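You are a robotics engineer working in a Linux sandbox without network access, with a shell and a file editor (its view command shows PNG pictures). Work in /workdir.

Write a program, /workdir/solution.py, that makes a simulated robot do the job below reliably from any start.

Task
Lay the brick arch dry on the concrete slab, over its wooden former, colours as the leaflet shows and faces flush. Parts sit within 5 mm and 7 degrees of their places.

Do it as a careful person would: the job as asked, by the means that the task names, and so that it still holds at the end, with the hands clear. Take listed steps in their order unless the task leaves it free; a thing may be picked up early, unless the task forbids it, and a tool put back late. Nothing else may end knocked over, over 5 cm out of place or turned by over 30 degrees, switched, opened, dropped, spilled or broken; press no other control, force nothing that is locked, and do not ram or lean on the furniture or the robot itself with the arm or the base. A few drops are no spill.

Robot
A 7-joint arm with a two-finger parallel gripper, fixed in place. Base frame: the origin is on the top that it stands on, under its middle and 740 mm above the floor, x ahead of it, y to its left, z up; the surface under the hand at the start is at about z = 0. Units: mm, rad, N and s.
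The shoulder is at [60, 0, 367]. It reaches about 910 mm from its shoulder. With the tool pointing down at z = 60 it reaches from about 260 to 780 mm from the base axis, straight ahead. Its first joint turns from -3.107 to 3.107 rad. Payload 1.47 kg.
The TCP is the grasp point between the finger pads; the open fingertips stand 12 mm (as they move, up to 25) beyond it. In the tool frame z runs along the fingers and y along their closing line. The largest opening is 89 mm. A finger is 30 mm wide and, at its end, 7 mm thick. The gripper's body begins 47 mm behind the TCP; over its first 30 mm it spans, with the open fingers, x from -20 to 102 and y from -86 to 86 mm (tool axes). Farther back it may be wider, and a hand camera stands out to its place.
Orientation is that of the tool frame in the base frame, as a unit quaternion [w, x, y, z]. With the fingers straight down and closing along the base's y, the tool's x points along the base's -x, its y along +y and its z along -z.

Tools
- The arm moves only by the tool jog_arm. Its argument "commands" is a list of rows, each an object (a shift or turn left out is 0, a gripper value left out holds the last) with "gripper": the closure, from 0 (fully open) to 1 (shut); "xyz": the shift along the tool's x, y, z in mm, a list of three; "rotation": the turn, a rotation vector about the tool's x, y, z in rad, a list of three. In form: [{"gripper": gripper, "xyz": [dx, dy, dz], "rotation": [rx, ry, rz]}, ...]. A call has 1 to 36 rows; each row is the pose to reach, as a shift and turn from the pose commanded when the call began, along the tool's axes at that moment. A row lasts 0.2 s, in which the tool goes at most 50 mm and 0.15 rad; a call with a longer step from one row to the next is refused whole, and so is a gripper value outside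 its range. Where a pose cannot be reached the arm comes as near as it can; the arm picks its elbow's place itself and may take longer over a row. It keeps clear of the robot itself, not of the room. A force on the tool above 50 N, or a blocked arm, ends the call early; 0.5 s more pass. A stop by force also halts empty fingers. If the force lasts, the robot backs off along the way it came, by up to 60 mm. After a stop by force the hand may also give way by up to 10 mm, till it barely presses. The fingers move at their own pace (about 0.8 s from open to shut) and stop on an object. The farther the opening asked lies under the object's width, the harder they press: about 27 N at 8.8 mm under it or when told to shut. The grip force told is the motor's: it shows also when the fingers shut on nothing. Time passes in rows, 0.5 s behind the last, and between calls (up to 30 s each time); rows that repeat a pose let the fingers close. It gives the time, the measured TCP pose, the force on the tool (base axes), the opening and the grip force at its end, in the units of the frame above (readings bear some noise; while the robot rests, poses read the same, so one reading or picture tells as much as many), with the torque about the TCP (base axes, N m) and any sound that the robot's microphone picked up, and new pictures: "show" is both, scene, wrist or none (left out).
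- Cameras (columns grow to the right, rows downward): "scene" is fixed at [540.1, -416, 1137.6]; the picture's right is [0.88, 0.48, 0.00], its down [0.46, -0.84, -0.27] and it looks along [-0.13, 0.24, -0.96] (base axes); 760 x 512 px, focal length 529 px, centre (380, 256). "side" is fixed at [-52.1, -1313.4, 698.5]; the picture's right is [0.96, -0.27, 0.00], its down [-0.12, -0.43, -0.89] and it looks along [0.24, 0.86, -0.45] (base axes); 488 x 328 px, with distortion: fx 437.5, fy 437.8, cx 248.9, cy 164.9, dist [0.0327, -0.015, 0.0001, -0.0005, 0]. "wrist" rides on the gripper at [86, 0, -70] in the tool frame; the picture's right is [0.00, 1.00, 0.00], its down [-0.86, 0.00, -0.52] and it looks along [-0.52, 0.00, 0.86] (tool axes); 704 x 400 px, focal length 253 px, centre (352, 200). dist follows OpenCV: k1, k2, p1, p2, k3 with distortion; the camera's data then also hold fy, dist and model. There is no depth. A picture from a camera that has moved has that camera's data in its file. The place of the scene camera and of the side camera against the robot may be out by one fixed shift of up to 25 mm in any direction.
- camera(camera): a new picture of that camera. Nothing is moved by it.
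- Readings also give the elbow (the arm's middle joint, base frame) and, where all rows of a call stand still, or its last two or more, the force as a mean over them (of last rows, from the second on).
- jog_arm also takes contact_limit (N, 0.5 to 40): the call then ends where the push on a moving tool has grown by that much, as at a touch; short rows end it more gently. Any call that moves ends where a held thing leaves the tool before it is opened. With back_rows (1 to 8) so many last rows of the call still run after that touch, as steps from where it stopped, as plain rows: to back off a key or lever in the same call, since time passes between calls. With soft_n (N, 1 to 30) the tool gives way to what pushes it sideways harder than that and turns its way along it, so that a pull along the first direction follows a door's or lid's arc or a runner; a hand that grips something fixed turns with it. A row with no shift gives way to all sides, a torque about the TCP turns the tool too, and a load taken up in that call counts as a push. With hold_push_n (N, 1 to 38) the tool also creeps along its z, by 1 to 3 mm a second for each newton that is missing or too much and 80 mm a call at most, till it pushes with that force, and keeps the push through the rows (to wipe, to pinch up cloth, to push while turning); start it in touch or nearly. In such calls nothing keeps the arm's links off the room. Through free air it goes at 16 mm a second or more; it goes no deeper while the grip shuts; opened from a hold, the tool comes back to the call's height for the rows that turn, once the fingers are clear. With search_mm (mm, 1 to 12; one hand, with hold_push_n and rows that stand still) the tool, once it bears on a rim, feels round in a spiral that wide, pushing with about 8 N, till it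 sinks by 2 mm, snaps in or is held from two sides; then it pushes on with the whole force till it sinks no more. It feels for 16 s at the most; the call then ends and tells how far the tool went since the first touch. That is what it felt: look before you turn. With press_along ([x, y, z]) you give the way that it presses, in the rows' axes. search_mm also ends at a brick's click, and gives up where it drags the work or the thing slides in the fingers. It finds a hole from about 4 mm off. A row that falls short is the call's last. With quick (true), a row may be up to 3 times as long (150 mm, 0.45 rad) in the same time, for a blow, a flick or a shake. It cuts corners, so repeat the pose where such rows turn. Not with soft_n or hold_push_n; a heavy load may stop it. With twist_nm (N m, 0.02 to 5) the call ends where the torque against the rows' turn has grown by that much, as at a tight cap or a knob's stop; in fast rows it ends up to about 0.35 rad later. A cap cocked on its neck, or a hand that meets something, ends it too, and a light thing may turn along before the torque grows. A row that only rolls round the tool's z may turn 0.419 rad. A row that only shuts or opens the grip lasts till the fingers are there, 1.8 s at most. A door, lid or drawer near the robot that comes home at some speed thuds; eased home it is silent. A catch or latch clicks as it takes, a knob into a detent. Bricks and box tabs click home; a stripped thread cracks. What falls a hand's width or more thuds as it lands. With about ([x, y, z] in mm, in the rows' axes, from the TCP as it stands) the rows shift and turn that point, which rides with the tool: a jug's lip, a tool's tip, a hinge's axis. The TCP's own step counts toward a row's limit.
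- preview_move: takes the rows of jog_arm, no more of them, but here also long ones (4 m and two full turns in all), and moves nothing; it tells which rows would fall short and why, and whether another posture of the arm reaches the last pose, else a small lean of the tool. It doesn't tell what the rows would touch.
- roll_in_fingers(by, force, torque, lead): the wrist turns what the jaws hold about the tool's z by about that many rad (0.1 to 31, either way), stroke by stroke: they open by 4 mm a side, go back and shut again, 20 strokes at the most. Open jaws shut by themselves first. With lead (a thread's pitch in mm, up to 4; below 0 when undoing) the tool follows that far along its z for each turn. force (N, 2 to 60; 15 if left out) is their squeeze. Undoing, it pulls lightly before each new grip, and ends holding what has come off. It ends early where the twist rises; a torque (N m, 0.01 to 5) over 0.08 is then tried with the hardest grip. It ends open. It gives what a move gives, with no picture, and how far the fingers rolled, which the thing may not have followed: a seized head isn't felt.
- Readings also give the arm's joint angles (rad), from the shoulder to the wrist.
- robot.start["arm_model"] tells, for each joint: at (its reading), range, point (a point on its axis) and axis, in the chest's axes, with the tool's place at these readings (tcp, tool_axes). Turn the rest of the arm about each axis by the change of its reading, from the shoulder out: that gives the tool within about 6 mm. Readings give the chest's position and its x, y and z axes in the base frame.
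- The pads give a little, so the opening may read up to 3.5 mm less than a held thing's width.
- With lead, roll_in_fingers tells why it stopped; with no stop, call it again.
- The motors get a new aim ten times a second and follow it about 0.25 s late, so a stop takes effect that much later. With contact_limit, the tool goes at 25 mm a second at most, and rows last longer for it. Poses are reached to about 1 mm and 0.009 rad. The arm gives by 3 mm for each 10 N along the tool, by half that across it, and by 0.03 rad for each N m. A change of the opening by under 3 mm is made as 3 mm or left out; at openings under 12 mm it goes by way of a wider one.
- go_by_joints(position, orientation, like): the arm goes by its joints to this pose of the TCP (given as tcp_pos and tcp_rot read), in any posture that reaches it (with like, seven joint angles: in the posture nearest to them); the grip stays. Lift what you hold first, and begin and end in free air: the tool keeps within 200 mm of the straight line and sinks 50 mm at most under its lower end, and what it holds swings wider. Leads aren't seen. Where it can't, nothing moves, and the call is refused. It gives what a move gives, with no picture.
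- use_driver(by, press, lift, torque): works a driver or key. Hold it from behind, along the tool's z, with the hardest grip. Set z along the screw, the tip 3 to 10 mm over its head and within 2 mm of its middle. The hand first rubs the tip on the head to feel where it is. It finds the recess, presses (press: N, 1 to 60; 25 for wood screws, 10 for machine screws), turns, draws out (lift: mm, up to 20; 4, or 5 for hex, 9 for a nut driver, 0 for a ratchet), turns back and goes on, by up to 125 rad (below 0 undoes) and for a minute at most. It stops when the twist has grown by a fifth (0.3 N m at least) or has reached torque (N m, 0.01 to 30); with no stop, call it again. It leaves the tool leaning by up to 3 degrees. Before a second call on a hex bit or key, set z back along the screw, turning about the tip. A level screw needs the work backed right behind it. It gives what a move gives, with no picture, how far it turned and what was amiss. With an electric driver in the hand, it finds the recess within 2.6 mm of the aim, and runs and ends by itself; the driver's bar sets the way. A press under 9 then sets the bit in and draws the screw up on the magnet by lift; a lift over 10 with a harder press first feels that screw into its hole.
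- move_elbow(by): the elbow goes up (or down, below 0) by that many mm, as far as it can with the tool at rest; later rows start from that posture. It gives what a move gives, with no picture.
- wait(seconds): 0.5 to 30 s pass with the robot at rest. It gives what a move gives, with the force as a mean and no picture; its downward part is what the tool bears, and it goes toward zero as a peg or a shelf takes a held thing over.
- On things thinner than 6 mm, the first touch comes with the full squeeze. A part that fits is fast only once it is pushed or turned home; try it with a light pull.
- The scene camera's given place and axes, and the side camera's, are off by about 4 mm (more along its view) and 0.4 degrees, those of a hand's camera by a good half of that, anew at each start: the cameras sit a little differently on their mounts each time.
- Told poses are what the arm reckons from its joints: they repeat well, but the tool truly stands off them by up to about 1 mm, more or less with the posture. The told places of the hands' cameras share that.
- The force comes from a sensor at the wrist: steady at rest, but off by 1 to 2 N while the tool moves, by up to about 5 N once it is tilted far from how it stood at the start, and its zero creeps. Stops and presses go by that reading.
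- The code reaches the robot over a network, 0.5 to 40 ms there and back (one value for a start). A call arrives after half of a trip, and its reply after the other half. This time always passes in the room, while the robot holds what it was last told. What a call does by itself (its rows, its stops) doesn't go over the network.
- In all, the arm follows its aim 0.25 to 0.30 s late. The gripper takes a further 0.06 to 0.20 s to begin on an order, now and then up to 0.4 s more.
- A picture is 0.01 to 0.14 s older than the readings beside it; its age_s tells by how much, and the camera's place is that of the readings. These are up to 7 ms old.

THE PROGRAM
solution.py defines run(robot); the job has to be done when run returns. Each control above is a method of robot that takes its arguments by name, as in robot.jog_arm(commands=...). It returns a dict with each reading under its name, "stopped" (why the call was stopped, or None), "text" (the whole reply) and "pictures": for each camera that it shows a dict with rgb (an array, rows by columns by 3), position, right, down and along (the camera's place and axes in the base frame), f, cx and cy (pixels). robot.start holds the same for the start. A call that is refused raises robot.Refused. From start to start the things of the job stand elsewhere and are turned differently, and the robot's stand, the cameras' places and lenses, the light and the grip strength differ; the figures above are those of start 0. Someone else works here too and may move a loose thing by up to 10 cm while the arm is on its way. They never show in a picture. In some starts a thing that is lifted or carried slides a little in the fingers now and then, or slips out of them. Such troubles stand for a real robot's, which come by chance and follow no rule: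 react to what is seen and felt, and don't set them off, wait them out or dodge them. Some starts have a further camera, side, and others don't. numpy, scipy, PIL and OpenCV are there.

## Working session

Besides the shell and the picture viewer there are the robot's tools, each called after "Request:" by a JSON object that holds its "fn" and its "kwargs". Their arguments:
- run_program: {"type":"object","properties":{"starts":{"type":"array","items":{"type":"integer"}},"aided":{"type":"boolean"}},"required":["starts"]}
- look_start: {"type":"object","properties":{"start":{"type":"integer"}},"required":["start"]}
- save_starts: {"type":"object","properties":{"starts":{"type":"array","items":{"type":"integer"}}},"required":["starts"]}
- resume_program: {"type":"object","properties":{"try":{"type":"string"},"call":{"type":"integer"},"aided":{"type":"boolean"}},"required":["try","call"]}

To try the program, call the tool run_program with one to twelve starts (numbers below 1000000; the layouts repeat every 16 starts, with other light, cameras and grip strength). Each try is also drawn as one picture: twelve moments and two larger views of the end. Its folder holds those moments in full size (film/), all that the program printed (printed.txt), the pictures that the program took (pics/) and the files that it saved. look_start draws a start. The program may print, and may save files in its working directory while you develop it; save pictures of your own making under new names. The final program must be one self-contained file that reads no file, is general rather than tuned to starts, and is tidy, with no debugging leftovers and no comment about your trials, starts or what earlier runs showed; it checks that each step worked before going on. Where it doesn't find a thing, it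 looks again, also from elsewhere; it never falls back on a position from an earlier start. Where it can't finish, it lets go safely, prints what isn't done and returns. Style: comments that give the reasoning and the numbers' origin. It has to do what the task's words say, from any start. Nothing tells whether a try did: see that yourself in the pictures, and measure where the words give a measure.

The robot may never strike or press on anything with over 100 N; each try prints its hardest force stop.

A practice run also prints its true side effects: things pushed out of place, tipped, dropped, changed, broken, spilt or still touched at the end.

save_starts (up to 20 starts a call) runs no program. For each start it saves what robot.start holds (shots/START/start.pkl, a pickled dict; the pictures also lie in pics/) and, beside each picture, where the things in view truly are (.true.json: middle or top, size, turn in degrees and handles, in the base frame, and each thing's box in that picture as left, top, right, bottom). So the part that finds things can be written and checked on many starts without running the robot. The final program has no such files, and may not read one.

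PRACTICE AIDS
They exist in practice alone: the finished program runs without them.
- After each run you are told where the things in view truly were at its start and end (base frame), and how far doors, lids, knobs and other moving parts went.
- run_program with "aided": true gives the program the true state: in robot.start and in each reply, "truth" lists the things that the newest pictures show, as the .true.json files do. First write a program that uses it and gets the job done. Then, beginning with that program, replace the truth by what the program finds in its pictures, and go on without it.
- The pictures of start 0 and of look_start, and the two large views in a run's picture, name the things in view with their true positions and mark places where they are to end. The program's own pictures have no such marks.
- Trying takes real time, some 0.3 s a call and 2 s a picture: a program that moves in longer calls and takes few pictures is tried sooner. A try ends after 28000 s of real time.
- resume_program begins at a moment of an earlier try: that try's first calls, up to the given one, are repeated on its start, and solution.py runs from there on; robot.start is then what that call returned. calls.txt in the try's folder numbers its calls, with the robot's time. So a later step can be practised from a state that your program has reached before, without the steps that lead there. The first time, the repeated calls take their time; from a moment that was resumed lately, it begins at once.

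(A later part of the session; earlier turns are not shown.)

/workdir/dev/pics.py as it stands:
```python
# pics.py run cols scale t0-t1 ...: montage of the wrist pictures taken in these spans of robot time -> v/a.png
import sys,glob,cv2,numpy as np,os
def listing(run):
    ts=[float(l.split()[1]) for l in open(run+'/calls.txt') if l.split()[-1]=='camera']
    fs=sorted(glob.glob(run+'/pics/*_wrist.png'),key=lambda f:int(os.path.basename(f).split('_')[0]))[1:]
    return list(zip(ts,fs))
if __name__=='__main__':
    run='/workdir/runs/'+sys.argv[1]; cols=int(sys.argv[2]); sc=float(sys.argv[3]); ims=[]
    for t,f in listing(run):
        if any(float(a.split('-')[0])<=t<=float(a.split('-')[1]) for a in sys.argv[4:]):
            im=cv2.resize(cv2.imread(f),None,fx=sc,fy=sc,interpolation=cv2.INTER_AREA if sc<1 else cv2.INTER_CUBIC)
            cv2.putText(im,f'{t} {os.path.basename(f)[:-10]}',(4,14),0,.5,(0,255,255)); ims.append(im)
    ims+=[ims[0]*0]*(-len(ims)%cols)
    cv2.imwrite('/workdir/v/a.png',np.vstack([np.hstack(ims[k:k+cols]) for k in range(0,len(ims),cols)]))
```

```bash
cd /workdir && cat src/p4_motion.py src/p6_site.py
```

```text
# ---------------------------------------------------------------------------------------------
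# Moving
# ---------------------------------------------------------------------------------------------

def straight(A, B, step=30.0):
    """Rows from A to B along a straight line, starting and ending slowly.

    A cosine's fastest part is pi / 2 times its mean. It stays below step mm and 0.135 rad a row,
    inside the 50 mm and 0.15 rad that jog_arm allows.
    """
    distance, angle = apart(A, B)
    rows = int(np.ceil(np.pi / 2 * max(distance / step, angle / 0.135, 0.5)))
    turn, shift = turn_of(inverse(A) @ B), B[:3, 3] - A[:3, 3]
    return [shifted(A @ pose(turn=turn * share), shift * share)
            for share in (1 - np.cos(np.pi * np.arange(1, rows + 1) / rows)) / 2]


def joint_steps(first, last):
    """Even steps between two postures; the weights keep each under 40 mm and 0.125 rad."""
    return np.linspace(first, last, int(abs(last - first) @ [25, 25, 25, 20, 9, 10, 8]) + 2)


def thinned(items, count):
    """At most that many of the items, evenly picked, the first and the last among them."""
    return [items[round(k)] for k in np.linspace(0, len(items) - 1, min(len(items), count))]


class Arm:
    """The robot's controls, in poses of the base frame."""

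    def __init__(self, robot):
        self.robot = robot
        self.set_opening(FULL_OPENING)
        self.read(robot.start)
        self.aim = self.tool

    def read(self, reply):
        w, x, y, z = reply["tcp_rot"]
        self.tool = pose(reply["tcp_pos"], Rotation.from_quat([x, y, z, w]).as_rotvec())
        self.force = np.array(reply["force"], float)
        self.opening = reply["grip_width"]
        self.joints = np.array(reply["joint angles"], float)
        self.stopped = reply["stopped"]
        self.elbow = np.array(reply["elbow"], float)  #DEV
        self.time = reply["t"]  #DEV

    def rows(self, poses):
        steps = [inverse(self.aim) @ T for T in poses]
        return [{"gripper": self.closure, "xyz": T[:3, 3].tolist(), "rotation": turn_of(T).tolist()}
                for T in steps]

    def follow(self, poses, **options):
        """Run through the poses; False if the arm was stopped or fell short."""
        for first in range(0, len(poses), 36):
            batch = poses[first:first + 36]
            self.read(self.robot.jog_arm(commands=self.rows(batch), **options))
            log('    jog', self.time, len(batch), self.tool[:3, 3], 'err', self.tool[:3, 3] - batch[-1][:3, 3], apart(self.tool, batch[-1])[1] * 1000, 'F', self.force, 'w', self.opening, 'elb', None if joints_for(self.tool) is None else round(np.linalg.norm(links(joints_for(self.tool))[1] - self.elbow)), self.stopped or '')  #DEV
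            if not self.arrived(batch[-1]):
                return False
        return True

    def arrived(self, goal):
        """Whether a move ended at its goal; also notes the pose that the next one starts from.

        That pose is not told and shifts at each stop, so half of what the arm ends off its goal
        is put down to that. At some 8 times the told accuracy it has truly fallen short.
        """
        distance, angle = apart(self.tool, goal)
        there = not self.stopped and distance < 8 and angle < 0.06
        off = inverse(goal) @ self.tool
        self.aim = goal @ pose(off[:3, 3] / 2, turn_of(off) / 2) if there else self.tool
        return there

    def swing(self, joints):
        """Turn the joints evenly to these angles; False if the arm did not get there.

        Long jogs would let the elbow wander. Hops of 0.9 rad at most keep the hand well within
        the 200 mm round the straight line that go_by_joints allows, so it needs no detour.
        """
        hops = int(abs(joints - self.joints)[:6].max() / 0.9) + 1
        for hop in np.linspace(self.joints, joints, hops + 1)[1:]:
            goal = links(hop)[0]
            x, y, z, w = Rotation.from_matrix(goal[:3, :3]).as_quat()
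            try:
                self.read(self.robot.go_by_joints(position=goal[:3, 3].tolist(),
                                                  orientation=[w, x, y, z], like=hop.tolist()))
            except self.robot.Refused:
                log('  REFUSED', self.joints, hop)  #DEV
                # The same way for the hand, with the posture left to the arm.
                return self.follow([links(q)[0] for q in joint_steps(self.joints, joints)])
            log('    jog swing', self.time, self.tool[:3, 3], 'err', self.tool[:3, 3] - goal[:3, 3], apart(self.tool, goal)[1] * 1000, 'jerr', abs(self.joints - hop).max(), 'w', self.opening, self.stopped or '')  #DEV
            if not self.arrived(goal):
                return False
        return True

    def can_follow(self, poses):
        """Whether the arm's own control finds all these poses in reach, one after the other."""
        reply = self.robot.preview_move(commands=self.rows(poses))
        if "short" in reply["text"]: log('  preview', self.joints, reply["text"][:400])  #DEV
        return "short" not in reply["text"]

    def line(self, goal, step=30.0, **options):
        distance, angle = apart(self.aim, goal)
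        if distance < 0.5 and angle < 0.005:
            return True
        return self.follow([*straight(self.aim, goal, step), goal], **options)

    def set_opening(self, opening):
        """Ask for this opening from the next row on; the table is the gripper's own curve."""
        self.wanted = opening
        self.closure = float(np.interp(opening, [0, 36, 52.8, 70.7, 88.8], [1, 0.6, 0.4, 0.2, 0]))

    def grip(self, opening):
        self.set_opening(opening)
        return self.follow([self.aim])

    def picture(self):
        return dict(self.robot.camera(camera="wrist")["pictures"]["wrist"], opening=self.opening)


# ---------------------------------------------------------------------------------------------
# Knowing where everything is
# ---------------------------------------------------------------------------------------------

class Trouble(Exception):
    """The job cannot go on."""


class Site:
    """What is known of the table and of all on it, kept up to date from the wrist camera."""

    def __init__(self, arm):
        self.arm = arm
        self.balance = self.table = self.wall = self.slab = None
        self.correction = np.eye(4)
        self.fixtures = [STAND, COLUMN]
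        self.parts = []
        self.seats = arch_seats(np.eye(4))
        self.held = None        # its pose is in the tool frame
        self.arch_in_doubt = False
        self.queried = []       # parts of the arch that have looked wrong since it last grew

    @property
    def in_hand(self):
        return self.held.at(self.arm.tool @ self.held.T)

    @property
    def visible(self):
        return self.fixtures + self.parts + ([self.in_hand] if self.held else [])

    @property
    def obstacles(self):
        return [self.wall] + self.fixtures + self.parts

    def floor(self, points):
        """The height of the table or the slab under the points."""
        if self.slab is None:
            return np.zeros(len(points))
        local = place(inverse(self.slab.T), points)
        return self.slab.T[2, 3] * (abs(local[:, :2]) < SLAB.corners.max(0)[:2]).all(1)

    def on_slab(self, thing):
        return self.floor(thing.centre[None])[0] > 0

    def settled(self, thing):
        """The thing set flat on the table; None if it leans or lies on something else."""
        flat = thing.settled()
        distance, angle = thing.error_to(flat.T)
        return flat if distance < 3 and angle < 0.07 else None

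    def missing(self):
        """One seat for each part that is known neither on the table nor in the hand."""
        seats = list(self.seats)
        for part in self.parts + [self.held] * bool(self.held):
            taken = next((seat for seat in seats if seat.suits(part)), None)
            seats = [seat for seat in seats if seat is not taken]
        return seats

    def lacks(self, part):
        return any(seat.suits(part) for seat in self.missing())

    def forget(self, part):
        print(f"The {part} is no longer where it was on the",
              "slab." if self.on_slab(part) else "table.")
        self.parts.remove(part)

    def filling(self, seat):
        """The part that sits well in this seat, if any."""
        return next((part for part in self.parts
                     if seat.suits(part) and (part.error_to(seat.T) < GOOD_FIT).all()), None)

    # Getting about

    def go_over(self, goal, onward=()):
        """Move the hand to above the goal; False unless it can go on there and to the poses after.

        The arm picks its posture as it rises, so the swing is planned anew after each rise.
        """
        arm, cramped = self.arm, False
        if abs(arm.wanted - arm.opening) > 3 and not self.held:
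            arm.grip(arm.wanted)
        for _ in range(12):
            way = route(arm.aim, arm.joints, goal, arm.opening, self.held, self.obstacles,
                        self.table)
            if way and way[0] is arm.aim:
                return (all(arm.swing(joints) for joints in way[1])
                        and (not onward or arm.can_follow([goal, *onward])))
            if cramped and not way or way and not arm.line(way[0], 40):
                break
            if not way:
                cramped = True
                self.withdraw()
        log('  NO ROUTE', goal[:3, 3])  #DEV
        return False

    def go_to(self, goal, onward=()):
        return self.go_over(goal, onward) and self.arm.line(goal, 40)

    def withdraw(self):
        """Get the hand out of a tight place, gently and by the roomiest way."""
        arm, obstacles = self.arm, Obstacles(self.obstacles)
        back = -arm.aim[:3, 2]
        ways = [unit(Z + share * back) for share in (0, 0.5, 1, 3, 100)]

        def room(way):
            tools = [shifted(arm.aim, way * distance) for distance in (8, 20, 35, 60)]
            gaps = [obstacles.hand_gap(T, arm.opening) for T in tools]
            if self.held:
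                gaps += [obstacles.gap(place(T @ self.held.T, self.held.kind.skin)) for T in tools]
            return np.minimum(gaps, 10).sum() + 5 * way[2]

        arm.line(shifted(arm.aim, 60 * max(ways, key=room)), contact_limit=20)

    # Taking pictures

    def views_of(self, pictures):
        return [View(p, self.balance, self.correction, p["opening"]) for p in pictures]

    def look(self):
        return self.views_of([self.arm.picture()])[0]

    def pictures_from(self, poses):
        """Pictures from those poses that are in reach and well clear; failing all, from here."""
        obstacles = Obstacles(self.obstacles)
        return [self.arm.picture() for T in poses
                if min(obstacles.hand_gap(T, FULL_OPENING), obstacles.arm_gap(T)) > 25
                and self.go_to(T)] or [self.arm.picture()]

    def tour(self, offset=0.0):
        """Pictures of the whole table: a near ring looking inward, a far ring looking down.

        From 480 mm the hand passes above the leaflet, and a brick is still some 30 pixels wide.
        """
        poses = []
        for radius, lean in ((270, 0.15), (610, 0.5)):
            ring = [aimed_at(place(pose(SHOULDER * [1, 1, 0], Z * b), X * radius), 480, b, lean)
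                    for b in np.arange(120, -121, -5) * DEG + offset]
            ring = [T for T in ring if self.wall.distance(T[:3, 3]) > 150
                    and inside_table(self.table, T[:3, 3]) > -30]
            poses = poses[::-1] + thinned(ring, len(ring) // 6 + 2)
        return self.pictures_from(poses)

    def round_about(self, point, height, slants=None):
        """Pictures of one spot with the TCP that high, at these headings and leans of the hand.

        If none are given: from both sides and from beyond it, as seen from the robot.
        """
        bearing = np.arctan2(point[1], point[0] - SHOULDER[0])
        slants = slants or [(bearing + heading, lean) for heading, lean in (
            (1.5, 0.05), (1.5, 0.8), (0, 0.05), (0, 0.7), (-1.5, 0.8), (-1.5, 0.05))]
        trials = [[aimed_at(point, d, *slant) for d in range(200, 900, 10)] for slant in slants]
        return self.pictures_from([next(T for T in poses if T[2, 3] > height) for poses in trials])

    # Finding things

    def find_table(self, pictures, views_of):
        hues_seen = [hue for hue in (table_hue(picture["rgb"]) for picture in pictures) if hue]
        if not hues_seen:
            raise Trouble("the table is not to be seen")
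        self.balance = np.median(hues_seen, 0)
        views = views_of(pictures)
        self.table = table_outline(views)
        self.wall = wall_behind(self.table)
        return views

    def survey(self):
        """Find the leaflet and the slab, fit the camera's mount to the slab, find the parts."""
        self.find_table([self.arm.robot.start["pictures"]["scene"]],
                        lambda pictures: [View(pictures[0], self.balance)])
        # Until all is known the hand stays well above the leaflet's top, the highest thing here.
        up, upright = raised(self.arm.aim, 370)
        if self.arm.line(up) and upright is not None:
            self.arm.swing(upright)
        pictures = []
        for offset in (0, 12 * DEG, -12 * DEG):
            pictures += self.tour(offset)
            views = self.find_table(pictures, self.views_of)
            leaflet = search(views, self.fixtures, self.table, [LEAFLET], GREY, self.floor,
                             [GREY, BEIGE, RED])
            slab = search(views, self.fixtures + leaflet, self.table, [SLAB], GREY, self.floor)
            if slab and leaflet:
                break
        else:
            raise Trouble("the slab and the leaflet were not both found")
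        slab, leaflet = slab[0], leaflet[0]
        self.fixtures += [leaflet, slab]
        views += self.views_of(self.round_about(slab.centre, 310))
        slab.T = fit_lengthwise(slab, X, views, [leaflet]).T
        self.correction = calibrate(views, [slab], self.fixtures, self.correction)
        self.slab, self.seats = slab, arch_seats(slab.T)
        leaflet.T = fit_lengthwise(leaflet, Y, views, [slab]).T
        log('slab', slab.T[:3, 3], turn_of(slab.T), 'mount', self.correction[:3, 3], turn_of(self.correction) * 1000, len(views), 'leaflet', leaflet.centre, edge_match(leaflet, views, [slab]))  #DEV
        self.find_parts(views)

    def find_parts(self, views, near=None):
        """Search pictures for the missing parts; near a given spot also for ones that lean.

        The former, which is the first sort, is too large to be made out in one close picture.
        """
        def wanted():
            return [seat.kind for seat in self.missing()
                    if seat.colour == colour and seat.kind in family]

        def add(kinds):
            self.parts += search(views, self.visible, self.table,
                                 [kind for kind in family if kind in kinds], colour, self.floor,
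                                 most=len(kinds))

        for colour, family in SORTS[len(views) == 1:]:
            if wanted():
                add(wanted())
            for kind in family:     # one too many of a kind was taken for the wrong one
                alike, seats = ([t for t in things if t.kind is kind and t.colour == colour]
                                for things in (self.parts, self.seats))
                if wanted() and len(alike) > len(seats):
                    self.parts.remove(min(alike, key=lambda p: edge_match(p, views, self.visible)))
                    add(wanted()[:1])
            for kind in wanted() if near is not None else []:
                self.parts += search_anyhow(views, self.visible, self.table, [kind], colour, near)
        log('found', len(self.parts), 'missing', *map(str, self.missing()))  #DEV

    def refit(self, part, views, guesses=()):
        """The part as the pictures show it near its known pose, and how well that matches."""
        flat = self.settled(part)
        others = [thing for thing in (*self.visible, *guesses) if thing is not part]
        restraint = UNTURNED if part.kind is FORMER and len(views) == 1 else 1

        def fit_from(T):
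            spread, axes = ((NEAR_FLAT, None) if flat else
                            (NEARBY * restraint, T @ pose(part.kind.centre)))
            fitted = fit_edges(part.at(T), views, others, spread, axes, reaches=(5, 3, 2, 1.5, 1))
            return fitted, merit(fitted, views, others)

        start = (flat or part).T
        fitted, match = fit_from(start)
        if match < 0.75:        # it may have been knocked farther than one fit reaches
            nudges = itertools.product((-8, 0, 8), (-8, 0, 8), (-0.2, 0, 0.2))
            centred = shifted(start, -part.centre)
            trials = [fit_from(pose(part.centre + (x, y, 0), Z * turn) @ centred)
                      for x, y, turn in nudges]
            best = max(trials, key=lambda trial: trial[1])
            fitted, match = best if best[1] > match + 0.1 else (fitted, match)
        log('  refit', str(part), fitted.centre, 'moved', fitted.centre - part.centre, fitted.error_to(part.T)[1] / DEG, 'match', match, bool(flat))  #DEV
        return fitted, match

    def remeasure(self, part, view):
        """Take a part's pose from a close picture; if it does not show there, forget it."""
        seen, match = self.refit(part, [view])
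        part.T = seen.T
        if match < 0.6:
            self.forget(part)
            self.arch_in_doubt |= self.on_slab(part)
            if not self.on_slab(part):
                self.find_parts([view])
        self.update(view)

    def review(self, views):
        """Forget the loose parts where the pictures show bare table; doubt the arch likewise."""
        for part in list(self.parts):
            share = colour_shares(part, views, self.visible)
            wrong = share @ wrongness([part.colour])
            if self.on_slab(part) and wrong > 0.5 and part not in self.queried:
                log('  doubt', str(part), part.centre, share)  #DEV
                self.queried.append(part)
                self.arch_in_doubt = True
            elif not self.on_slab(part) and share[TABLE] > 0.15:
                log('  gone', str(part), part.centre, share)  #DEV
                self.forget(part)

    def update(self, view):
        """Take in what one picture shows to have moved."""
        count = len(self.parts)
        self.review([view])
        if len(self.parts) < count:
            self.find_parts([view])

    def inspect_arch(self):
        """Measure all that stands on the slab anew, from its far face, its ends and above."""
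        face = self.slab.T[:3, 1] * np.sign(self.slab.T[:3, 1] @ (self.slab.centre - SHOULDER))
        facing = np.arctan2(face[1], face[0])
        slants = [(facing + heading, lean) for heading, lean in (
            (1.3, 0.0), (0.6, -0.3), (0, 0.6), (0, -0.3), (-0.6, -0.3), (-1.3, 0.0))]
        views = self.views_of(self.round_about(place(self.slab.T, Z * 110), 330, slants))
        self.check_arch(views)

    def check_arch(self, views):
        """Bring what is known of the parts on the slab in line with these pictures.

        A part that is there but not known makes those behind it look wrong. So the missing ones
        are sought first, and none is given up before all have been judged.
        """
        for view in views:
            view.camera = inverse(self.drift(view)) @ view.camera
        self.find_at_arch(views)
        verdicts = [(part, self.judged(part, views)) for part in self.parts if self.on_slab(part)]
        count = len(self.parts)
        for part, seen in verdicts:
            if seen:
                part.T = seen.T
            else:
                self.forget(part)
        self.review(views)
        if len(self.parts) < count:
            self.find_at_arch(views)
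        log('  ARCH', [[round(v, 1) for v in min((p.error_to(s.T) / [1, DEG] for p in self.parts if s.suits(p)), key=sum, default=[99])] for s in self.seats])  #DEV
        self.arch_in_doubt = False

    def judged(self, part, views):
        """A part on the slab as the pictures show it; None if they show that it is not there.

        Of a brick in the arch only one face shows, which fixes it poorly. So it is first fitted
        as if it could only slide on its bed. From this far, shifts under 2 mm may be mere noise.
        """
        others = [thing for thing in self.visible if thing is not part]
        if colour_shares(part, views, others).sum() < 0.7:      # it is hidden
            return part
        spread = ON_BED if part.kind in (STRAIGHT, FORMER) else ON_FLANK
        slid = fit_edges(part, views, others, spread, part.T @ pose(part.kind.centre),
                         reaches=(5, 3, 2, 1.5, 1))
        match = merit(slid, views, others)
        if match < 0.75:
            seen, free_match = self.refit(part, views)
            if free_match > max(match + 0.15, 0.72):
                return seen
        if match > 0.6:
            return slid if (slid.error_to(part.T) > (2, 2 * DEG)).any() else part
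        return None

    def find_at_arch(self, views):
        """Search for the missing parts, first in the empty seats, where one may hide another."""
        guesses = [Thing(seat.kind, seat.colour, seat.T) for seat in self.seats
                   if self.lacks(seat) and not overlaps(seat, self.parts)]
        guesses = [guess for guess in guesses
                   if colour_shares(guess, views, self.visible)[guess.colour] > 0.4]
        for guess in guesses:
            seen, match = self.refit(guess, views, guesses)
            if match > 0.72 and self.lacks(seen) and not overlaps(seen, self.parts):
                self.parts.append(seen)
        if self.missing():
            self.find_parts(views, self.slab.centre)

    def recover(self, near, offset):
        """Look for the missing parts round a spot, and failing that all over the table."""
        near = near * [1, 1, 0]
        for take in (lambda: self.round_about(near, 310), lambda: self.tour(offset)):
            if self.missing():
                views = self.views_of(take())
                self.review(views)
                self.find_parts(views, near)

    def survey_again(self):
        """Trust nothing that is known of the parts: find them afresh in new pictures."""
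        views = self.views_of(self.tour())
        loose = [part for part in self.parts if not self.on_slab(part)]
        self.parts = [part for part in self.parts if part not in loose]
        self.find_parts(views)
        for part in loose:
            if self.lacks(part) and not self.settled(part):
                self.recover(part.centre, 0)
        self.arch_in_doubt = True

    # Measuring at close range

    def drift(self, view):
        """The small shift by which this picture shows the slab and the former off their poses.

        It takes out the arm's own error near the seat. Without a plain sight of both it is nil.
        """
        former = self.filling(self.seats[0])
        guide = Thing(SLAB_WITH_FORMER, GREY, self.slab.T)
        others = [thing for thing in self.visible if thing not in (former, self.slab)]
        fitted = fit_edges(guide, [view], others, DRIFT, reaches=(2.5, 1.5, 1, 1))
        log('  drift', place(inverse(guide.T), fitted.T[:3, 3]), turn_of(inverse(guide.T) @ fitted.T) * 1000, edge_match(fitted, [view], others))  #DEV
        plain = former and edge_match(fitted, [view], others) > 0.8
        return fitted.T @ inverse(guide.T) if plain else np.eye(4)

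    def fit_held(self, view):
        """The held part's pose in the tool frame as a picture shows it, and how well it matches."""
        expected, pads = self.held.at(view.tool @ self.held.T), view.tool @ pose(Z * 6)

        def slipped(slips):
            return np.array([pads @ pose([x, 0, z], Y * turn * DEG) @ inverse(pads) @ expected.T
                             for x, z, turn in slips])

        def fit_from(T, reach, spread=IN_FINGERS):
            part = fit_edges(expected.at(T), [view], self.parts, spread, pads,
                             reaches=(reach, 3, 2, 1.5, 1))
            return merit(part, [view], self.parts), part

        def proof(match, part):
            """A pose that hides most of its edges fits the rest easily, so their number counts."""
            return match * len(view.edges(part, self.parts, 2)[0]) ** 0.5

        # Of the former little but the round crown shows, so it takes more to prove that it turned.
        restraint, margin = (UNTURNED, 0.12) if expected.kind is FORMER else (1, 0.03)
        first, trials = fit_from(expected.T, 6, IN_FINGERS * restraint), []
        if first[0] < 0.92:     # the two edges of a face seen nearly edge-on are easily mixed up
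            trials += [fit_from(T, 3) for T in slipped(3 * np.vstack([np.eye(3), -np.eye(3)]))]
        match, near = max([first, *trials], key=lambda trial: trial[0])
        if match < 0.8:         # it lies in deep shade, or it has slid or turned far
            slips = np.mgrid[-24:25:4, -12:45:4, -48:49:6].reshape(3, -1).T     # all over the pads
            poses, to_beat = slipped(slips), proof(match + 0.05, near)
            scores = Evidence([view], [expected.colour], []).score(expected.kind, poses, 12)
            for turn in (48, 6) * 12:       # the best distinct ones, every other one barely turned
                k = np.where(abs(slips[:, 2]) <= turn, scores, -np.inf).argmax()
                scores[(abs(slips - slips[k]) <= (4, 4, 6)).all(1)] = -np.inf
                trial = fit_from(poses[k], 6)
                if proof(*trial) > to_beat and not overlaps(trial[1], self.parts):
                    trials.append(trial)
        best = max(trials, key=lambda trial: trial[0], default=first)
        match, part = best if best[0] > first[0] + margin else first
        return part.at(inverse(view.tool) @ part.T), match

    def measure_held(self, view):
        """Measure, in free air, how the part sits in the fingers; False if that does not show."""
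        held, match = self.fit_held(view)
        log('  held', held.centre - self.held.centre, turn_of(held.T @ inverse(self.held.T)) / DEG, 'match', match)  #DEV
        if match > 0.5:
            self.held = held
        return match > 0.5

    def has_slid(self, view):
        """Whether another pose in the fingers now fits the picture clearly better, or none does.

        Near the seat the neighbours' edges may mislead a fit, so small changes are not taken up.
        """
        before = merit(self.held.at(view.tool @ self.held.T), [view], self.parts)
        held, match = self.fit_held(view)
        log('  slid?', held.error_to(self.held.T) / [1, DEG], 'match', match, before)  #DEV
        if (held.error_to(self.held.T) > [1.5, 2 * DEG]).any() and match > max(before + 0.12, 0.5):
            self.held = held
            return True
        return max(before, match) < 0.4
```

```bash
cd /workdir && python3 - <<'E'
for r in ('026_start1113','026_start1117'):
    L=[l.split() for l in open(f'runs/{r}/calls.txt')]
    print(r,len(L))
    s=''
    for l in L:
        s+=f"{l[0]}:{l[1]}{ {'go_by_joints':'G','jog_arm':'j','camera':'C'}.get(l[-1],l[-1]) } "
    print(s[:5200])
E
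```

```text
026_start1113 468
1:0.9G 2:2.5G 3:4.8G 4:6.4G 5:8.7G 6:10.3j 7:10.3C 8:12.3G 9:14.4j 10:14.4C 11:15.7j 12:17.9G 13:20.0j 14:20.0C 15:21.3j 16:22.5G 17:23.6j 18:23.6C 19:24.8j 20:26.9G 21:28.6j 22:28.6C 23:30.5G 24:30.5C 25:32.0G 26:32.0C 27:34.0G 28:34.0C 29:36.0G 30:37.0j 31:37.0C 32:39.0G 33:40.7j 34:40.7C 35:42.8G 36:44.5j 37:44.5C 38:46.8G 39:49.0G 40:49.0C 41:50.2G 42:50.2C 43:51.7G 44:53.4j 45:53.4C 46:57.8G 47:60.1G 48:61.6G 49:61.6C 50:64.0G 51:65.5G 52:65.5C 53:69.0G 54:69.0C 55:72.6G 56:72.6C 57:74.2G 58:75.7G 59:75.7C 60:101.3j 61:103.0G 62:104.7G 63:104.7preview_move 64:104.7C 65:105.6j 66:109.1j 67:110.2j 68:112.1j 69:113.5j 70:115.0G 71:117.2G 72:118.5G 73:118.5preview_move 74:118.6C 75:122.3j 76:122.3C 77:124.0j 78:124.0C 79:125.4j 80:126.6j 81:127.7j 82:129.9j 83:129.9C 84:134.3j 85:135.9G 86:137.6G 87:137.6preview_move 88:138.5j 89:138.5C 90:139.5j 91:142.8j 92:143.9j 93:146.0j 94:148.1j 95:150.0G 96:150.0preview_move 97:150.0C 98:156.6j 99:156.6C 100:158.4j 101:158.4C 102:159.8j 103:161.2j 104:162.3j 105:164.5j 106:164.5C 107:168.4j 108:169.6j 109:171.1G 110:172.8G 111:172.8preview_move 112:173.7j 113:173.7C 114:174.7j 115:177.7j 116:180.8j 117:180.8C 118:184.7j 119:186.5G 120:188.2G 121:188.2preview_move 122:189.1j 123:189.1C 124:190.1j 125:193.4j 126:194.5j 127:196.4j 128:198.0j 129:199.8G 130:201.6G 131:201.6preview_move 132:201.6C 133:207.7j 134:207.7C 135:209.5j 136:209.5C 137:211.0j 138:212.3j 139:213.4j 140:215.6j 141:215.6C 142:217.9j 143:219.3j 144:220.8G 145:222.9G 146:222.9preview_move 147:224.6j 148:224.6C 149:225.6j 150:228.9j 151:230.0j 152:231.9j 153:233.5j 154:235.5G 155:236.7G 156:236.7preview_move 157:236.7C 158:241.5j 159:241.5C 160:243.3j 161:243.3C 162:244.7j 163:246.2j 164:247.1j 165:249.2j 166:249.2C 167:251.3j 168:252.5j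 169:254.0G 170:255.5G 171:255.5preview_move 172:256.8j 173:256.8C 174:257.8j 175:261.1j 176:262.2j 177:264.1j 178:265.5j 179:267.4G 180:267.4preview_move 181:267.4C 182:271.4j 183:271.4C 184:273.1j 185:273.1C 186:274.6j 187:276.3j 188:277.2j 189:279.3j 190:279.3C 191:281.1j 192:282.3j 193:284.5G 194:285.9G 195:285.9preview_move 196:287.6j 197:287.6C 198:288.5j 199:291.8j 200:293.0j 201:294.9j 202:296.1j 203:297.7G 204:299.3G 205:299.3preview_move 206:299.3C 207:302.1j 208:302.1C 209:303.9j 210:303.9C 211:305.4j 212:307.1j 213:308.2j 214:310.4j 215:310.4C 216:311.8j 217:313.0j 218:314.9G 219:316.5G 220:316.5preview_move 221:318.0j 222:318.0C 223:319.0j 224:322.3j 225:323.6j 226:325.6j 227:326.7j 228:331.4G 229:331.4preview_move 230:331.4C 231:334.5j 232:334.5C 233:336.3j 234:336.3C 235:337.7j 236:339.0j 237:340.1j 238:342.3j 239:342.3C 240:343.5j 241:344.9j 242:346.4G 243:348.0G 244:348.0preview_move 245:348.9j 246:348.9C 247:349.9j 248:353.2j 249:354.3j 250:356.2j 251:357.6j 252:359.1G 253:359.1preview_move 254:359.1C 255:361.1j 256:361.1C 257:362.8j 258:362.8C 259:364.2j 260:365.9j 261:367.1j 262:369.2j 263:369.2C 264:370.7j 265:372.7G 266:374.5G 267:374.5preview_move 268:376.4j 269:376.4C 270:377.4j 271:380.7j 272:382.0j 273:384.0j 274:385.3j 275:386.5G 276:386.5preview_move 277:386.5C 278:388.8j 279:388.8C 280:390.6j 281:390.6C 282:392.0j 283:393.5j 284:394.6j 285:396.7j 286:396.7C 287:398.4j 288:400.9G 289:403.4G 290:403.4preview_move 291:404.3j 292:404.3C 293:405.3j 294:408.6j 295:409.7j 296:411.6j 297:413.1j 298:414.6G 299:416.6G 300:417.9G 301:417.9preview_move 302:417.9C 303:419.6j 304:419.6C 305:421.4j 306:421.4C 307:422.9j 308:424.6j 309:426.3j 310:428.5j 311:428.5C 312:430.0j 313:432.6G 314:435.2G 315:437.7G 316:437.7preview_move 317:438.6j 318:438.6C 319:439.6j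 320:442.9j 321:444.2j 322:446.2j 323:447.6j 324:449.1G 325:450.5G 326:451.8G 327:451.8preview_move 328:451.8C 329:453.6j 330:453.6C 331:455.3j 332:455.3C 333:456.7j 334:458.2j 335:459.2j 336:461.3j 337:461.3C 338:463.1j 339:464.5G 340:465.8G 341:465.8preview_move 342:465.8C 343:466.8j 344:470.1j 345:471.2j 346:473.1j 347:474.9j 348:478.0G 349:481.0G 350:481.0preview_move 351:481.0C 352:482.8j 353:482.8C 354:484.6j 355:484.6C 356:486.0j 357:487.7j 358:488.8j 359:490.9j 360:490.9C 361:492.5j 362:495.3G 363:498.1G 364:498.1preview_move 365:498.1C 366:499.1j 367:502.4j 368:503.6j 369:505.5j 370:506.9j 371:508.7G 372:510.1G 373:512.0G 374:512.0preview_move 375:512.0C 376:515.4j 377:515.4C 378:517.1j 379:517.1C 380:519.0j 381:520.5j 382:521.5j 383:523.6j 384:523.6C 385:525.4j 386:527.1j 387:528.8G 388:530.5G 389:530.5preview_move 390:532.5j 391:532.5C 392:533.4j 393:536.8j 394:537.9j 395:539.8j 396:542.6j 397:545.2G 398:547.6G 399:547.6preview_move 400:547.6C 401:551.4j 402:551.4C 403:553.1j 404:553.1C 405:554.6j 406:556.1j 407:557.3j 408:559.4j 409:559.4C 410:561.0j 411:562.9G 412:564.8G 413:564.8preview_move 414:564.8C 415:565.8j 416:569.1j 417:570.2j 418:572.1j 419:573.8j 420:576.3G 421:578.7G 422:581.1G 423:581.1preview_move 424:581.1C 425:584.9j 426:584.9C 427:586.6j 428:586.6C 429:588.1j 430:589.6j 431:590.8j 432:592.9j 433:592.9C 434:594.4j 435:595.8G 436:597.9G 437:597.9preview_move 438:599.6j 439:599.6C 440:600.6j 441:603.9j 442:605.0j 443:607.0j 444:608.2j 445:609.8G 446:611.1G 447:611.1preview_move 448:611.1C 449:614.9j 450:614.9C 451:616.8j 452:616.8C 453:618.1j 454:619.7j 455:620.6j 456:
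026_start1117 695
1:1.9G 2:3.6G 3:5.2G 4:6.9G 5:6.9C 6:8.2G 7:9.2j 8:9.2C 9:11.2G 10:13.3j 11:13.3C 12:14.6j 13:16.1G 14:17.4j 15:17.4C 16:18.8j 17:20.2G 18:20.3C 19:21.6G 20:21.6C 21:23.7G 22:23.7C 23:25.8G 24:25.8C 25:27.7G 26:29.4j 27:29.4C 28:31.5G 29:32.4j 30:32.4C 31:34.0G 32:35.5G 33:37.2j 34:37.2C 35:38.4G 36:38.4C 37:42.4G 38:44.2G 39:45.1j 40:45.2C 41:46.7G 42:48.1G 43:48.1C 44:51.5G 45:51.5C 46:55.0G 47:55.0C 48:56.4G 49:57.8G 50:57.8C 51:84.1j 52:85.8G 53:85.8preview_move 54:87.5j 55:87.5C 56:88.5j 57:91.8j 58:93.0j 59:94.9j 60:97.8j 61:99.4G 62:101.1G 63:101.1preview_move 64:101.1C 65:105.2j 66:106.8j 67:109.3j 68:110.5j 69:112.6j 70:112.6C 71:115.4j 72:116.3j 73:117.9G 74:117.9preview_move 75:118.8j 76:118.8C 77:119.8j 78:123.1j 79:124.2j 80:126.2j 81:127.3j 82:129.3G 83:129.3preview_move 84:129.3C 85:132.9j 86:132.9C 87:134.8j 88:134.8C 89:136.4j 90:137.9j 91:139.0j 92:141.1j 93:141.2C 94:145.2j 95:147.4G 96:147.4preview_move 97:148.4j 98:148.4C 99:149.3j 100:152.7j 101:153.8j 102:155.7j 103:156.4j 104:159.5j 105:160.9j 106:162.5G 107:162.5C 108:164.2G 109:164.2C 110:165.8G 111:167.4G 112:167.4C 113:168.8G 114:171.0G 115:171.0C 116:172.2G 117:172.2C 118:174.3G 119:175.5j 120:175.5C 121:181.0j 122:182.2j 123:183.8G 124:185.3G 125:185.4preview_move 126:187.1j 127:187.1C 128:188.0j 129:191.4j 130:192.5j 131:194.4j 132:196.0j 133:197.4G 134:198.7G 135:198.7preview_move 136:198.7C 137:205.0j 138:205.0C 139:206.8j 140:206.8C 141:208.4j 142:210.2j 143:211.1j 144:213.2j 145:213.2C 146:217.0j 147:218.5G 148:220.8G 149:220.8preview_move 150:222.5j 151:222.5C 152:223.5j 153:226.8j 154:227.9j 155:229.8j 156:231.3j 157:232.8G 158:234.9G 159:237.0G 160:237.0preview_move 161:237.0C 162:245.2j 163:245.2C 164:247.0j 165:247.0C 166:248.4j 167:249.9j 168:250.8j 169:253.0j 170:253.0C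 171:255.3j 172:256.7j 173:258.3G 174:258.3preview_move 175:259.3j 176:259.3C 177:260.2j 178:263.6j 179:264.7j 180:266.6j 181:268.3j 182:271.2G 183:271.2preview_move 184:271.2C 185:274.1j 186:274.1C 187:275.9j 188:275.9C 189:277.6j 190:278.9j 191:279.9j 192:282.0j 193:282.0C 194:283.8j 195:285.4j 196:287.8G 197:287.9preview_move 198:289.5j 199:289.5C 200:290.5j 201:293.9j 202:295.0j 203:296.4j 204:297.1j 205:300.2j 206:301.6j 207:304.2G 208:304.2C 209:305.9G 210:306.0C 211:307.5G 212:309.1G 213:309.1C 214:310.5G 215:311.9G 216:311.9C 217:313.2G 218:313.2C 219:315.1G 220:316.3j 221:316.3C 222:319.2j 223:320.3j 224:324.7G 225:324.7preview_move 226:325.6j 227:325.6C 228:326.6j 229:329.9j 230:331.1j 231:333.0j 232:334.8j 233:336.6G 234:336.6preview_move 235:336.6C 236:338.0G 237:338.0preview_move 238:338.0C 239:342.9j 240:342.9C 241:344.6j 242:344.6C 243:346.0j 244:347.5j 245:348.5j 246:350.6j 247:350.6C 248:352.9j 249:355.3G 250:355.4preview_move 251:356.5j 252:356.5C 253:357.5j 254:360.8j 255:361.9j 256:363.8j 257:365.9j 258:367.9G 259:370.0G 260:370.0preview_move 261:370.0C 262:370.9G 263:370.9preview_move 264:370.9C 265:386.2j 266:386.2C 267:388.4j 268:390.2j 269:391.6G 270:391.7preview_move 271:391.7C 272:404.6j 273:404.6C 274:406.4j 275:406.4C 276:407.9j 277:409.4j 278:410.6j 279:412.7j 280:412.7C 281:418.2j 282:419.6j 283:422.1G 284:423.7G 285:423.7preview_move 286:425.4j 287:425.4C 288:432.9j 289:434.2G 290:434.3preview_move 291:435.4j 292:435.4C 293:437.1j 294:440.4j 295:441.6j 296:443.5j 297:445.3j 298:446.9G 299:448.5G 300:448.5preview_move 301:448.6C 302:452.7j 303:454.3j 304:457.0j 305:458.1j 306:460.3j 307:460.3C 308:461.9j 309:463.3j 310:466.6G 311:466.6preview_move 312:467.6j 313:467.6C 314:468.5j 315:471.9j 316:473.0j 317:474.9j 318:476.7j 319:478.9G 320:478.9preview_move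 321:478.9C 322:482.0j 323:482.1C 324:484.0j 325:484.0C 326:485.4j 327:486.9j 328:488.0j 329:490.1j 330:490.2C 331:491.5j 332:492.8G 333:492.8preview_move 334:493.8j 335:493.8C 336:495.1j 337:498.5j 338:499.6j 339:501.5j 340:503.0j 341:505.6G 342:508.0G 343:508.0preview_move 344:508.0C 345:512.6j 346:512.6C 347:514.4j 348:514.4C 349:515.8j 350:517.3j 351:518.4j 352:520.6j 353:520.6C 354:522.6j 355:523.9j 356:526.0G 357:527.8G 358:527.9preview_move 359:528.8j 360:528.8C 361:529.9j 362:533.2j 363:534.4j 364:536.3j 365:538.2j 366:539.4G 367:539.4C 368:540.5G 369:540.5preview_move 370:540.5C 371:544.6j 372:546.2j 373:548.7j 374:549.9j 375:552.0j 376:552.0C 377:553.8j 378:554.8j 379:556.2G 380:556.2preview_move 381:557.1j 382:557.2C 383:558.5j 384:561.9j 385:563.0j 386:564.9j 387:566.2j 388:567.6G 389:569.7G 390:571.8G 391:571.8preview_move 392:571.8C 393:576.3j 394:576.3C 395:578.1j 396:578.1C 397:579.5j 398:581.2j 399:582.3j 400:584.5j 401:584.5C 402:586.2j 403:588.1G 404:589.9G 405:589.9preview_move 406:591.6j 407:591.6C 408:592.6j 409:595.9j 410:597.1j 411:599.0j 412:600.3j 413:602.1G 414:603.8G 415:603.8preview_move 416:603.9C 417:605.5j 418:605.5C 419:607.3j 420:607.3C 421:608.9j 422:610.5j 423:611.6j 424:613.7j 425:613.7C 426:615.7j 427:618.0G 428:619.6G 429:619.6preview_move 430:621.5j 431:621.5C 432:622.5j 433:625.8j 434:627.7j 435:630.4j 436:631.6j 437:632.9G 438:633.6j 439:636.8j 440:638.3j 441:640.2G 442:640.2C 443:641.9j 444:643.4G 445:645.0G 446:645.0preview_move 447:646.0j 448:646.0C 449:647.3j 450:650.7j 451:651.8j 452:653.7j 453:654.9j 454:656.4G 455:657.7
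```

```bash
cd /workdir && python3 dev/pics.py 026_start1113 2 1 164-190 && python3 - <<'E'
for r in ('026_start1117',):
    L=[l.split() for l in open(f'runs/{r}/calls.txt')]
    s=''
    for l in L[430:]:
        s+=f"{l[0]}:{l[1]}{ {'go_by_joints':'G','jog_arm':'j','camera':'C','preview_move':'p'}.get(l[-1],l[-1]) } "
    print(s)
E
```

```text
431:621.5C 432:622.5j 433:625.8j 434:627.7j 435:630.4j 436:631.6j 437:632.9G 438:633.6j 439:636.8j 440:638.3j 441:640.2G 442:640.2C 443:641.9j 444:643.4G 445:645.0G 446:645.0p 447:646.0j 448:646.0C 449:647.3j 450:650.7j 451:651.8j 452:653.7j 453:654.9j 454:656.4G 455:657.7G 456:659.1G 457:659.1p 458:659.1C 459:660.8j 460:660.9C 461:662.6j 462:662.6C 463:664.7j 464:665.6G 465:665.6p 466:665.7C 467:667.4j 468:667.5C 469:669.2j 470:669.2C 471:670.6j 472:672.1j 473:673.2j 474:675.4j 475:675.4C 476:676.9j 477:679.1G 478:681.3G 479:681.3p 480:682.5j 481:682.5C 482:683.8j 483:687.1j 484:688.4j 485:690.4j 486:691.7j 487:693.3G 488:694.0j 489:697.2j 490:698.5j 491:701.5G 492:701.6C 493:703.3G 494:703.3C 495:704.9G 496:706.4G 497:706.5C 498:708.0G 499:709.6G 500:709.6C 501:710.8G 502:710.8C 503:712.8G 504:713.9j 505:714.0C 506:716.5j 507:720.7G 508:720.7C 509:722.1G 510:723.5G 511:723.6C 512:727.0G 513:727.0C 514:729.2G 515:731.3G 516:731.3C 517:733.6G 518:734.7j 519:734.7C 520:736.1j 521:737.7G 522:740.1G 523:741.8j 524:741.8C 525:743.0G 526:743.0C 527:745.1G 528:747.2j 529:747.2C 530:748.5j 531:750.6G 532:752.7j 533:752.7C 534:754.1j 535:756.0G 536:757.9j 537:757.9C 538:759.1j 539:761.0G 540:762.7j 541:762.7C 542:764.8G 543:764.8C 544:766.3G 545:768.0j 546:768.0C 547:769.9G 548:771.6j 549:771.6C 550:773.7G 551:773.7C 552:775.9G 553:777.3G 554:777.3C 555:779.2G 556:780.9j 557:780.9C 558:782.8j 559:784.7G 560:786.3G 561:788.7G 562:788.7p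 563:791.0j 564:791.0C 565:792.0j 566:795.3j 567:796.5j 568:798.4j 569:800.7j 570:802.0G 571:803.4G 572:803.4p 573:803.4C 574:806.8j 575:806.8C 576:808.6j 577:808.6C 578:810.8j 579:812.4j 580:813.3G 581:813.3p 582:813.3C 583:816.8j 584:816.8C 585:819.0j 586:820.4j 587:821.2G 588:821.2p 589:821.2C 590:825.8j 591:825.8C 592:827.5j 593:827.6C 594:829.0j 595:830.8j 596:831.7j 597:833.8j 598:833.9C 599:835.1j 600:836.8j 601:840.8G 602:840.8C 603:842.3G 604:843.8G 605:843.8C 606:847.3G 607:847.4C 608:850.9G 609:850.9C 610:852.4G 611:853.9G 612:855.2j 613:855.2C 614:856.8j 615:859.0G 616:860.6G 617:860.6C 618:862.6G 619:864.3j 620:864.3C 621:865.6G 622:867.0j 623:867.0C 624:868.3j 625:870.3G 626:872.4j 627:872.4C 628:873.8j 629:875.2G 630:875.2C 631:876.6G 632:876.6C 633:878.0G 634:878.0C 635:879.3G 636:879.3C 637:881.2G 638:882.9j 639:882.9C 640:884.4G 641:884.4C 642:885.8G 643:887.2G 644:887.2C 645:889.1G 646:890.8j 647:890.8C 648:893.5G 649:893.5C 650:895.1G 651:896.1j 652:896.1C 653:898.0G 654:900.0G 655:900.0C 656:901.9G 657:903.8G 658:903.8C 659:905.4G 660:905.5C 661:907.2G 662:908.7G 663:908.7C 664:910.8G 665:912.8j 666:912.9C 667:914.2j 668:915.4G 669:916.7j 670:916.7C 671:918.1j 672:920.1G 673:921.6j 674:921.6C 675:923.8j 676:925.6G 677:926.6j 678:926.6C 679:927.8G 680:927.8C 681:929.0G 682:929.0C 683:931.1G 684:931.1C 685:933.0G 686:934.7j 687:934.7C 688:936.8G 689:936.8C 690:938.4G 691:940.6G 692:942.3j 693:942.3C 694:944.2G 695:944.2C 
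```

View /workdir/v/a.png

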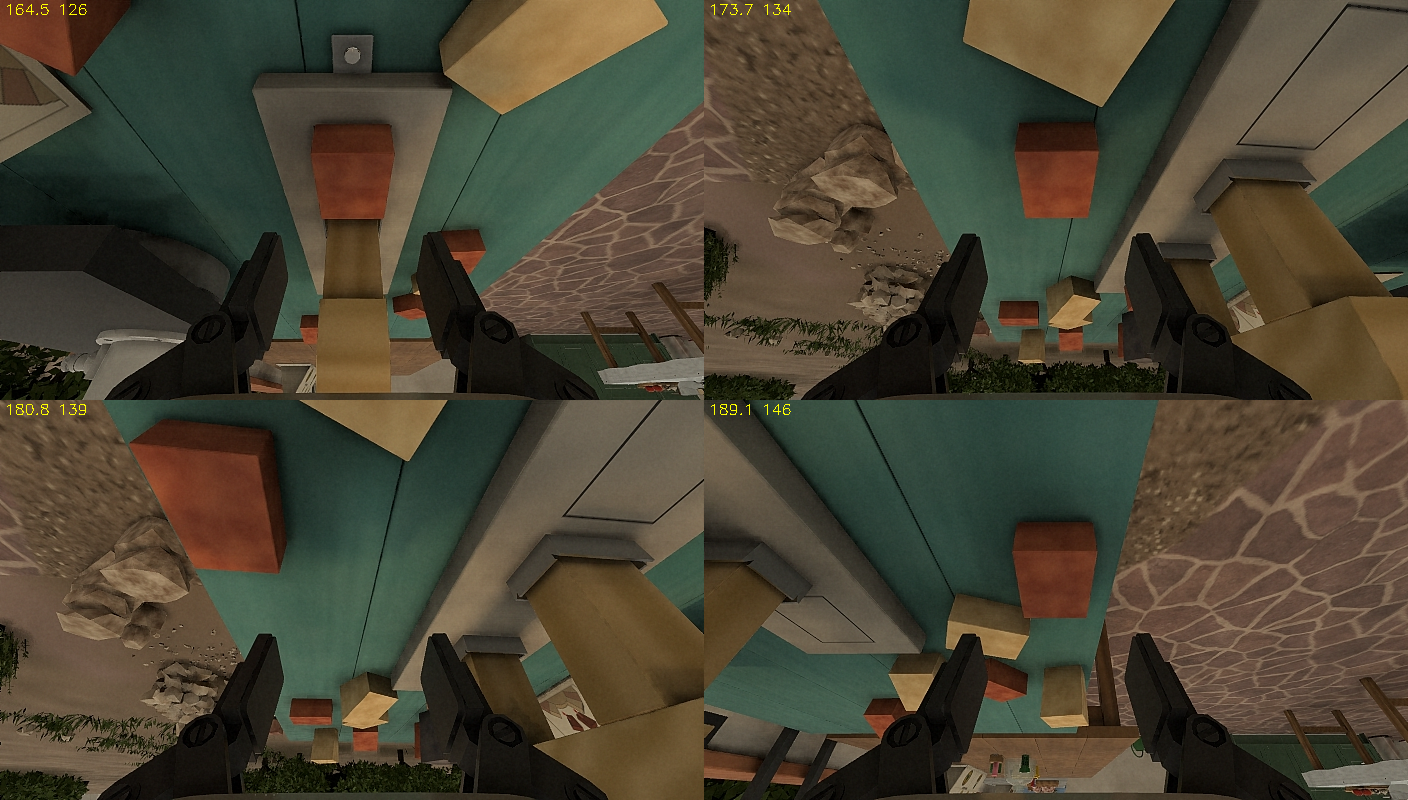

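```bash
cd /workdir && cat > solution.py <<'E'
def run(robot):
    print(robot.start["stopped"])
    print(robot.start["text"][:600])
E
```

```text
(no output)
```

Request:
{"fn": "resume_program", "kwargs": {"try": "026_start1113", "call": 115}}

```text
start 1113: the program ran to its end; ended at 178 s after 0 calls; force stops 1, the hardest at 50 N; side effects: arch brick0a is still touched; picture: runs/027_start1113/film.png
truly, at the start (base frame, mm): wooden former middle [110.0, -314.0, 87.0], turned 90.0 degrees; red straight brick middle [437.0, 66.0, 15.0], turned -85.0 degrees; red straight brick middle [441.0, 183.0, 15.0], turned -20.0 degrees; beige straight brick middle [442.0, -33.0, 15.0], turned -21.0 degrees; beige straight brick middle [382.0, 435.0, 15.0], turned 54.0 degrees; red straight brick middle [425.0, -164.0, 15.0], turned 128.0 degrees; red straight brick middle [475.0, 426.0, 15.0], turned 3.0 degrees; beige wedge brick middle [340.0, -138.0, 20.0], turned 89.0 degrees; beige wedge brick middle [392.0, 319.0, 20.0], turned 60.0 degrees; red wedge brick middle [210.0, -308.0, 20.0], turned 94.0 degrees; red wedge brick middle [368.0, 541.0, 20.0], turned 97.0 degrees; beige wedge brick middle [517.0, -163.0, 33.0], turned -77.0 degrees; beige wedge brick middle [449.0, 628.0, 33.0], turned -73.0 degrees; red wedge brick middle [229.0, 553.0, 33.0], turned -130.0 degrees; red wedge brick middle [189.0, 353.0, 33.0], turned -36.0 degrees; grey keystone middle [246.0, 458.0, 42.0], turned 151.0 degrees
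truly, at the end (base frame, mm): wooden former middle [305.0, 111.0, 109.0], turned -90.0 degrees; red straight brick middle [506.0, 39.0, 15.0], turned -90.0 degrees; red straight brick middle [305.0, 232.0, 37.0], turned 90.0 degrees; beige straight brick middle [442.0, -33.0, 15.0], turned -21.0 degrees; beige straight brick middle [382.0, 435.0, 15.0], turned 54.0 degrees; red straight brick middle [425.0, -164.0, 15.0], turned 128.0 degrees; red straight brick middle [475.0, 426.0, 15.0], turned 3.0 degrees; beige wedge brick middle [340.0, -138.0, 20.0], turned 89.0 degrees; beige wedge brick middle [392.0, 319.0, 20.0], turned 60.0 degrees; red wedge brick middle [210.0, -308.0, 20.0], turned 94.0 degrees; red wedge brick middle [368.0, 541.0, 20.0], turned 97.0 degrees; beige wedge brick middle [517.0, -163.0, 33.0], turned -77.0 degrees; beige wedge brick middle [449.0, 628.0, 33.0], turned -73.0 degrees; red wedge brick middle [229.0, 553.0, 33.0], turned -130.0 degrees; red wedge brick middle [189.0, 353.0, 33.0], turned -36.0 degrees; grey keystone middle [246.0, 458.0, 42.0], turned 151.0 degrees
stopped in row 4: the force on the tool passed its limit at 50 N (the readings are from after the stop); the commanded pose is now the measured one
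t: 177.7
tcp_pos: [437.7, 63.4, 41.3]
tcp_rot: [-0.119, 0.726, -0.666, -0.127]
force: [-0.5, -0.1, -0.5]
torque: [0.06, -0.07, -0.02]
grip_width: 68.4
grip_force: 0.1
joint angles: [-0.031, 0.457, 0.12, 2.447, 0.909, 0.38, 0.688]
elbow: [236.1, 1.1, 607.1]
joints allow a turn about the tool's z of: [2.443, -5.236]
chest position: [-0.1, -0.0, 367.1]
chest axes: [[1.0, 0.0, 0.0], [0.0, 1.0, 0.0], [0.0, 0.0, 1.0]]
stops so far: 1, the hardest at 50 N
stopped in row 4: the force on the tool passed its limit at 50 N (the readings are from after the stop); the commanded pose is now the measured one
```

```bash
cd /workdir && cat > solution.py <<'E'
def run(robot):
    print([l for l in robot.start["text"].splitlines() if l.startswith(("stop", "t:", "tcp_pos", "force", "grip_w"))])
E
python3 dev/pics.py 026_start1117 3 0.66 355-408 
```

```text
(no output)
```

Request:
{"fn": "resume_program", "kwargs": {"try": "026_start1117", "call": 279}}

```text
start 1117: the program ran to its end; ended at 413 s after 0 calls; force stops 0; side effects: none; picture: runs/028_start1117/film.png
truly, at the start (base frame, mm): wooden former middle [390.0, -156.0, 87.0], turned -139.0 degrees; red straight brick middle [514.0, -156.0, 15.0], turned 127.0 degrees; red straight brick middle [412.0, 162.0, 15.0], turned 94.0 degrees; beige straight brick middle [448.0, -244.0, 15.0], turned 176.0 degrees; beige straight brick middle [613.0, -31.0, 15.0], turned 88.0 degrees; red straight brick middle [101.0, -417.0, 15.0], turned 127.0 degrees; red straight brick middle [762.0, 407.0, 15.0], turned -73.0 degrees; beige wedge brick middle [210.0, -113.0, 20.0], turned 69.0 degrees; beige wedge brick middle [641.0, 95.0, 20.0], turned 66.0 degrees; red wedge brick middle [146.0,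 -263.0, 20.0], turned 61.0 degrees; red wedge brick middle [705.0, 331.0, 20.0], turned 43.0 degrees; beige wedge brick middle [307.0, -340.0, 33.0], turned 79.0 degrees; beige wedge brick middle [503.0, 210.0, 33.0], turned 89.0 degrees; red wedge brick middle [533.0, 310.0, 33.0], turned 118.0 degrees; red wedge brick middle [670.0, 212.0, 33.0], turned -80.0 degrees; grey keystone middle [775.0, 199.0, 42.0], turned -136.0 degrees
truly, at the end (base frame, mm): wooden former middle [435.0, 4.0, 109.0], turned -135.0 degrees; red straight brick middle [349.0, -82.0, 37.0], turned 45.0 degrees; red straight brick middle [350.0, -80.0, 97.0], turned 45.0 degrees; beige straight brick middle [349.0, -82.0, 67.0], turned 45.0 degrees; beige straight brick middle [520.0, 90.0, 67.0], turned 45.0 degrees; red straight brick middle [521.0, 90.0, 37.0], turned -135.0 degrees; red straight brick middle [762.0, 407.0, 15.0], turned -73.0 degrees; beige wedge brick middle [212.0, -347.0, 20.0], turned 114.0 degrees; beige wedge brick middle [641.0, 95.0, 20.0], turned 66.0 degrees; red wedge brick middle [146.0, -263.0, 20.0], turned 61.0 degrees; red wedge brick middle [705.0, 331.0, 20.0], turned 43.0 degrees; beige wedge brick middle [307.0, -340.0, 33.0], turned 79.0 degrees; beige wedge brick middle [503.0, 210.0, 33.0], turned 89.0 degrees; red wedge brick middle [533.0, 310.0, 33.0], turned 118.0 degrees; red wedge brick middle [670.0, 212.0, 33.0], turned -80.0 degrees; grey keystone middle [775.0, 199.0, 42.0], turned -136.0 degrees
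['t: 412.7', 'tcp_pos: [341.6, -89.3, 198.7]', 'force: [0.0, 0.0, -0.4]', 'grip_width: 64.4']
```

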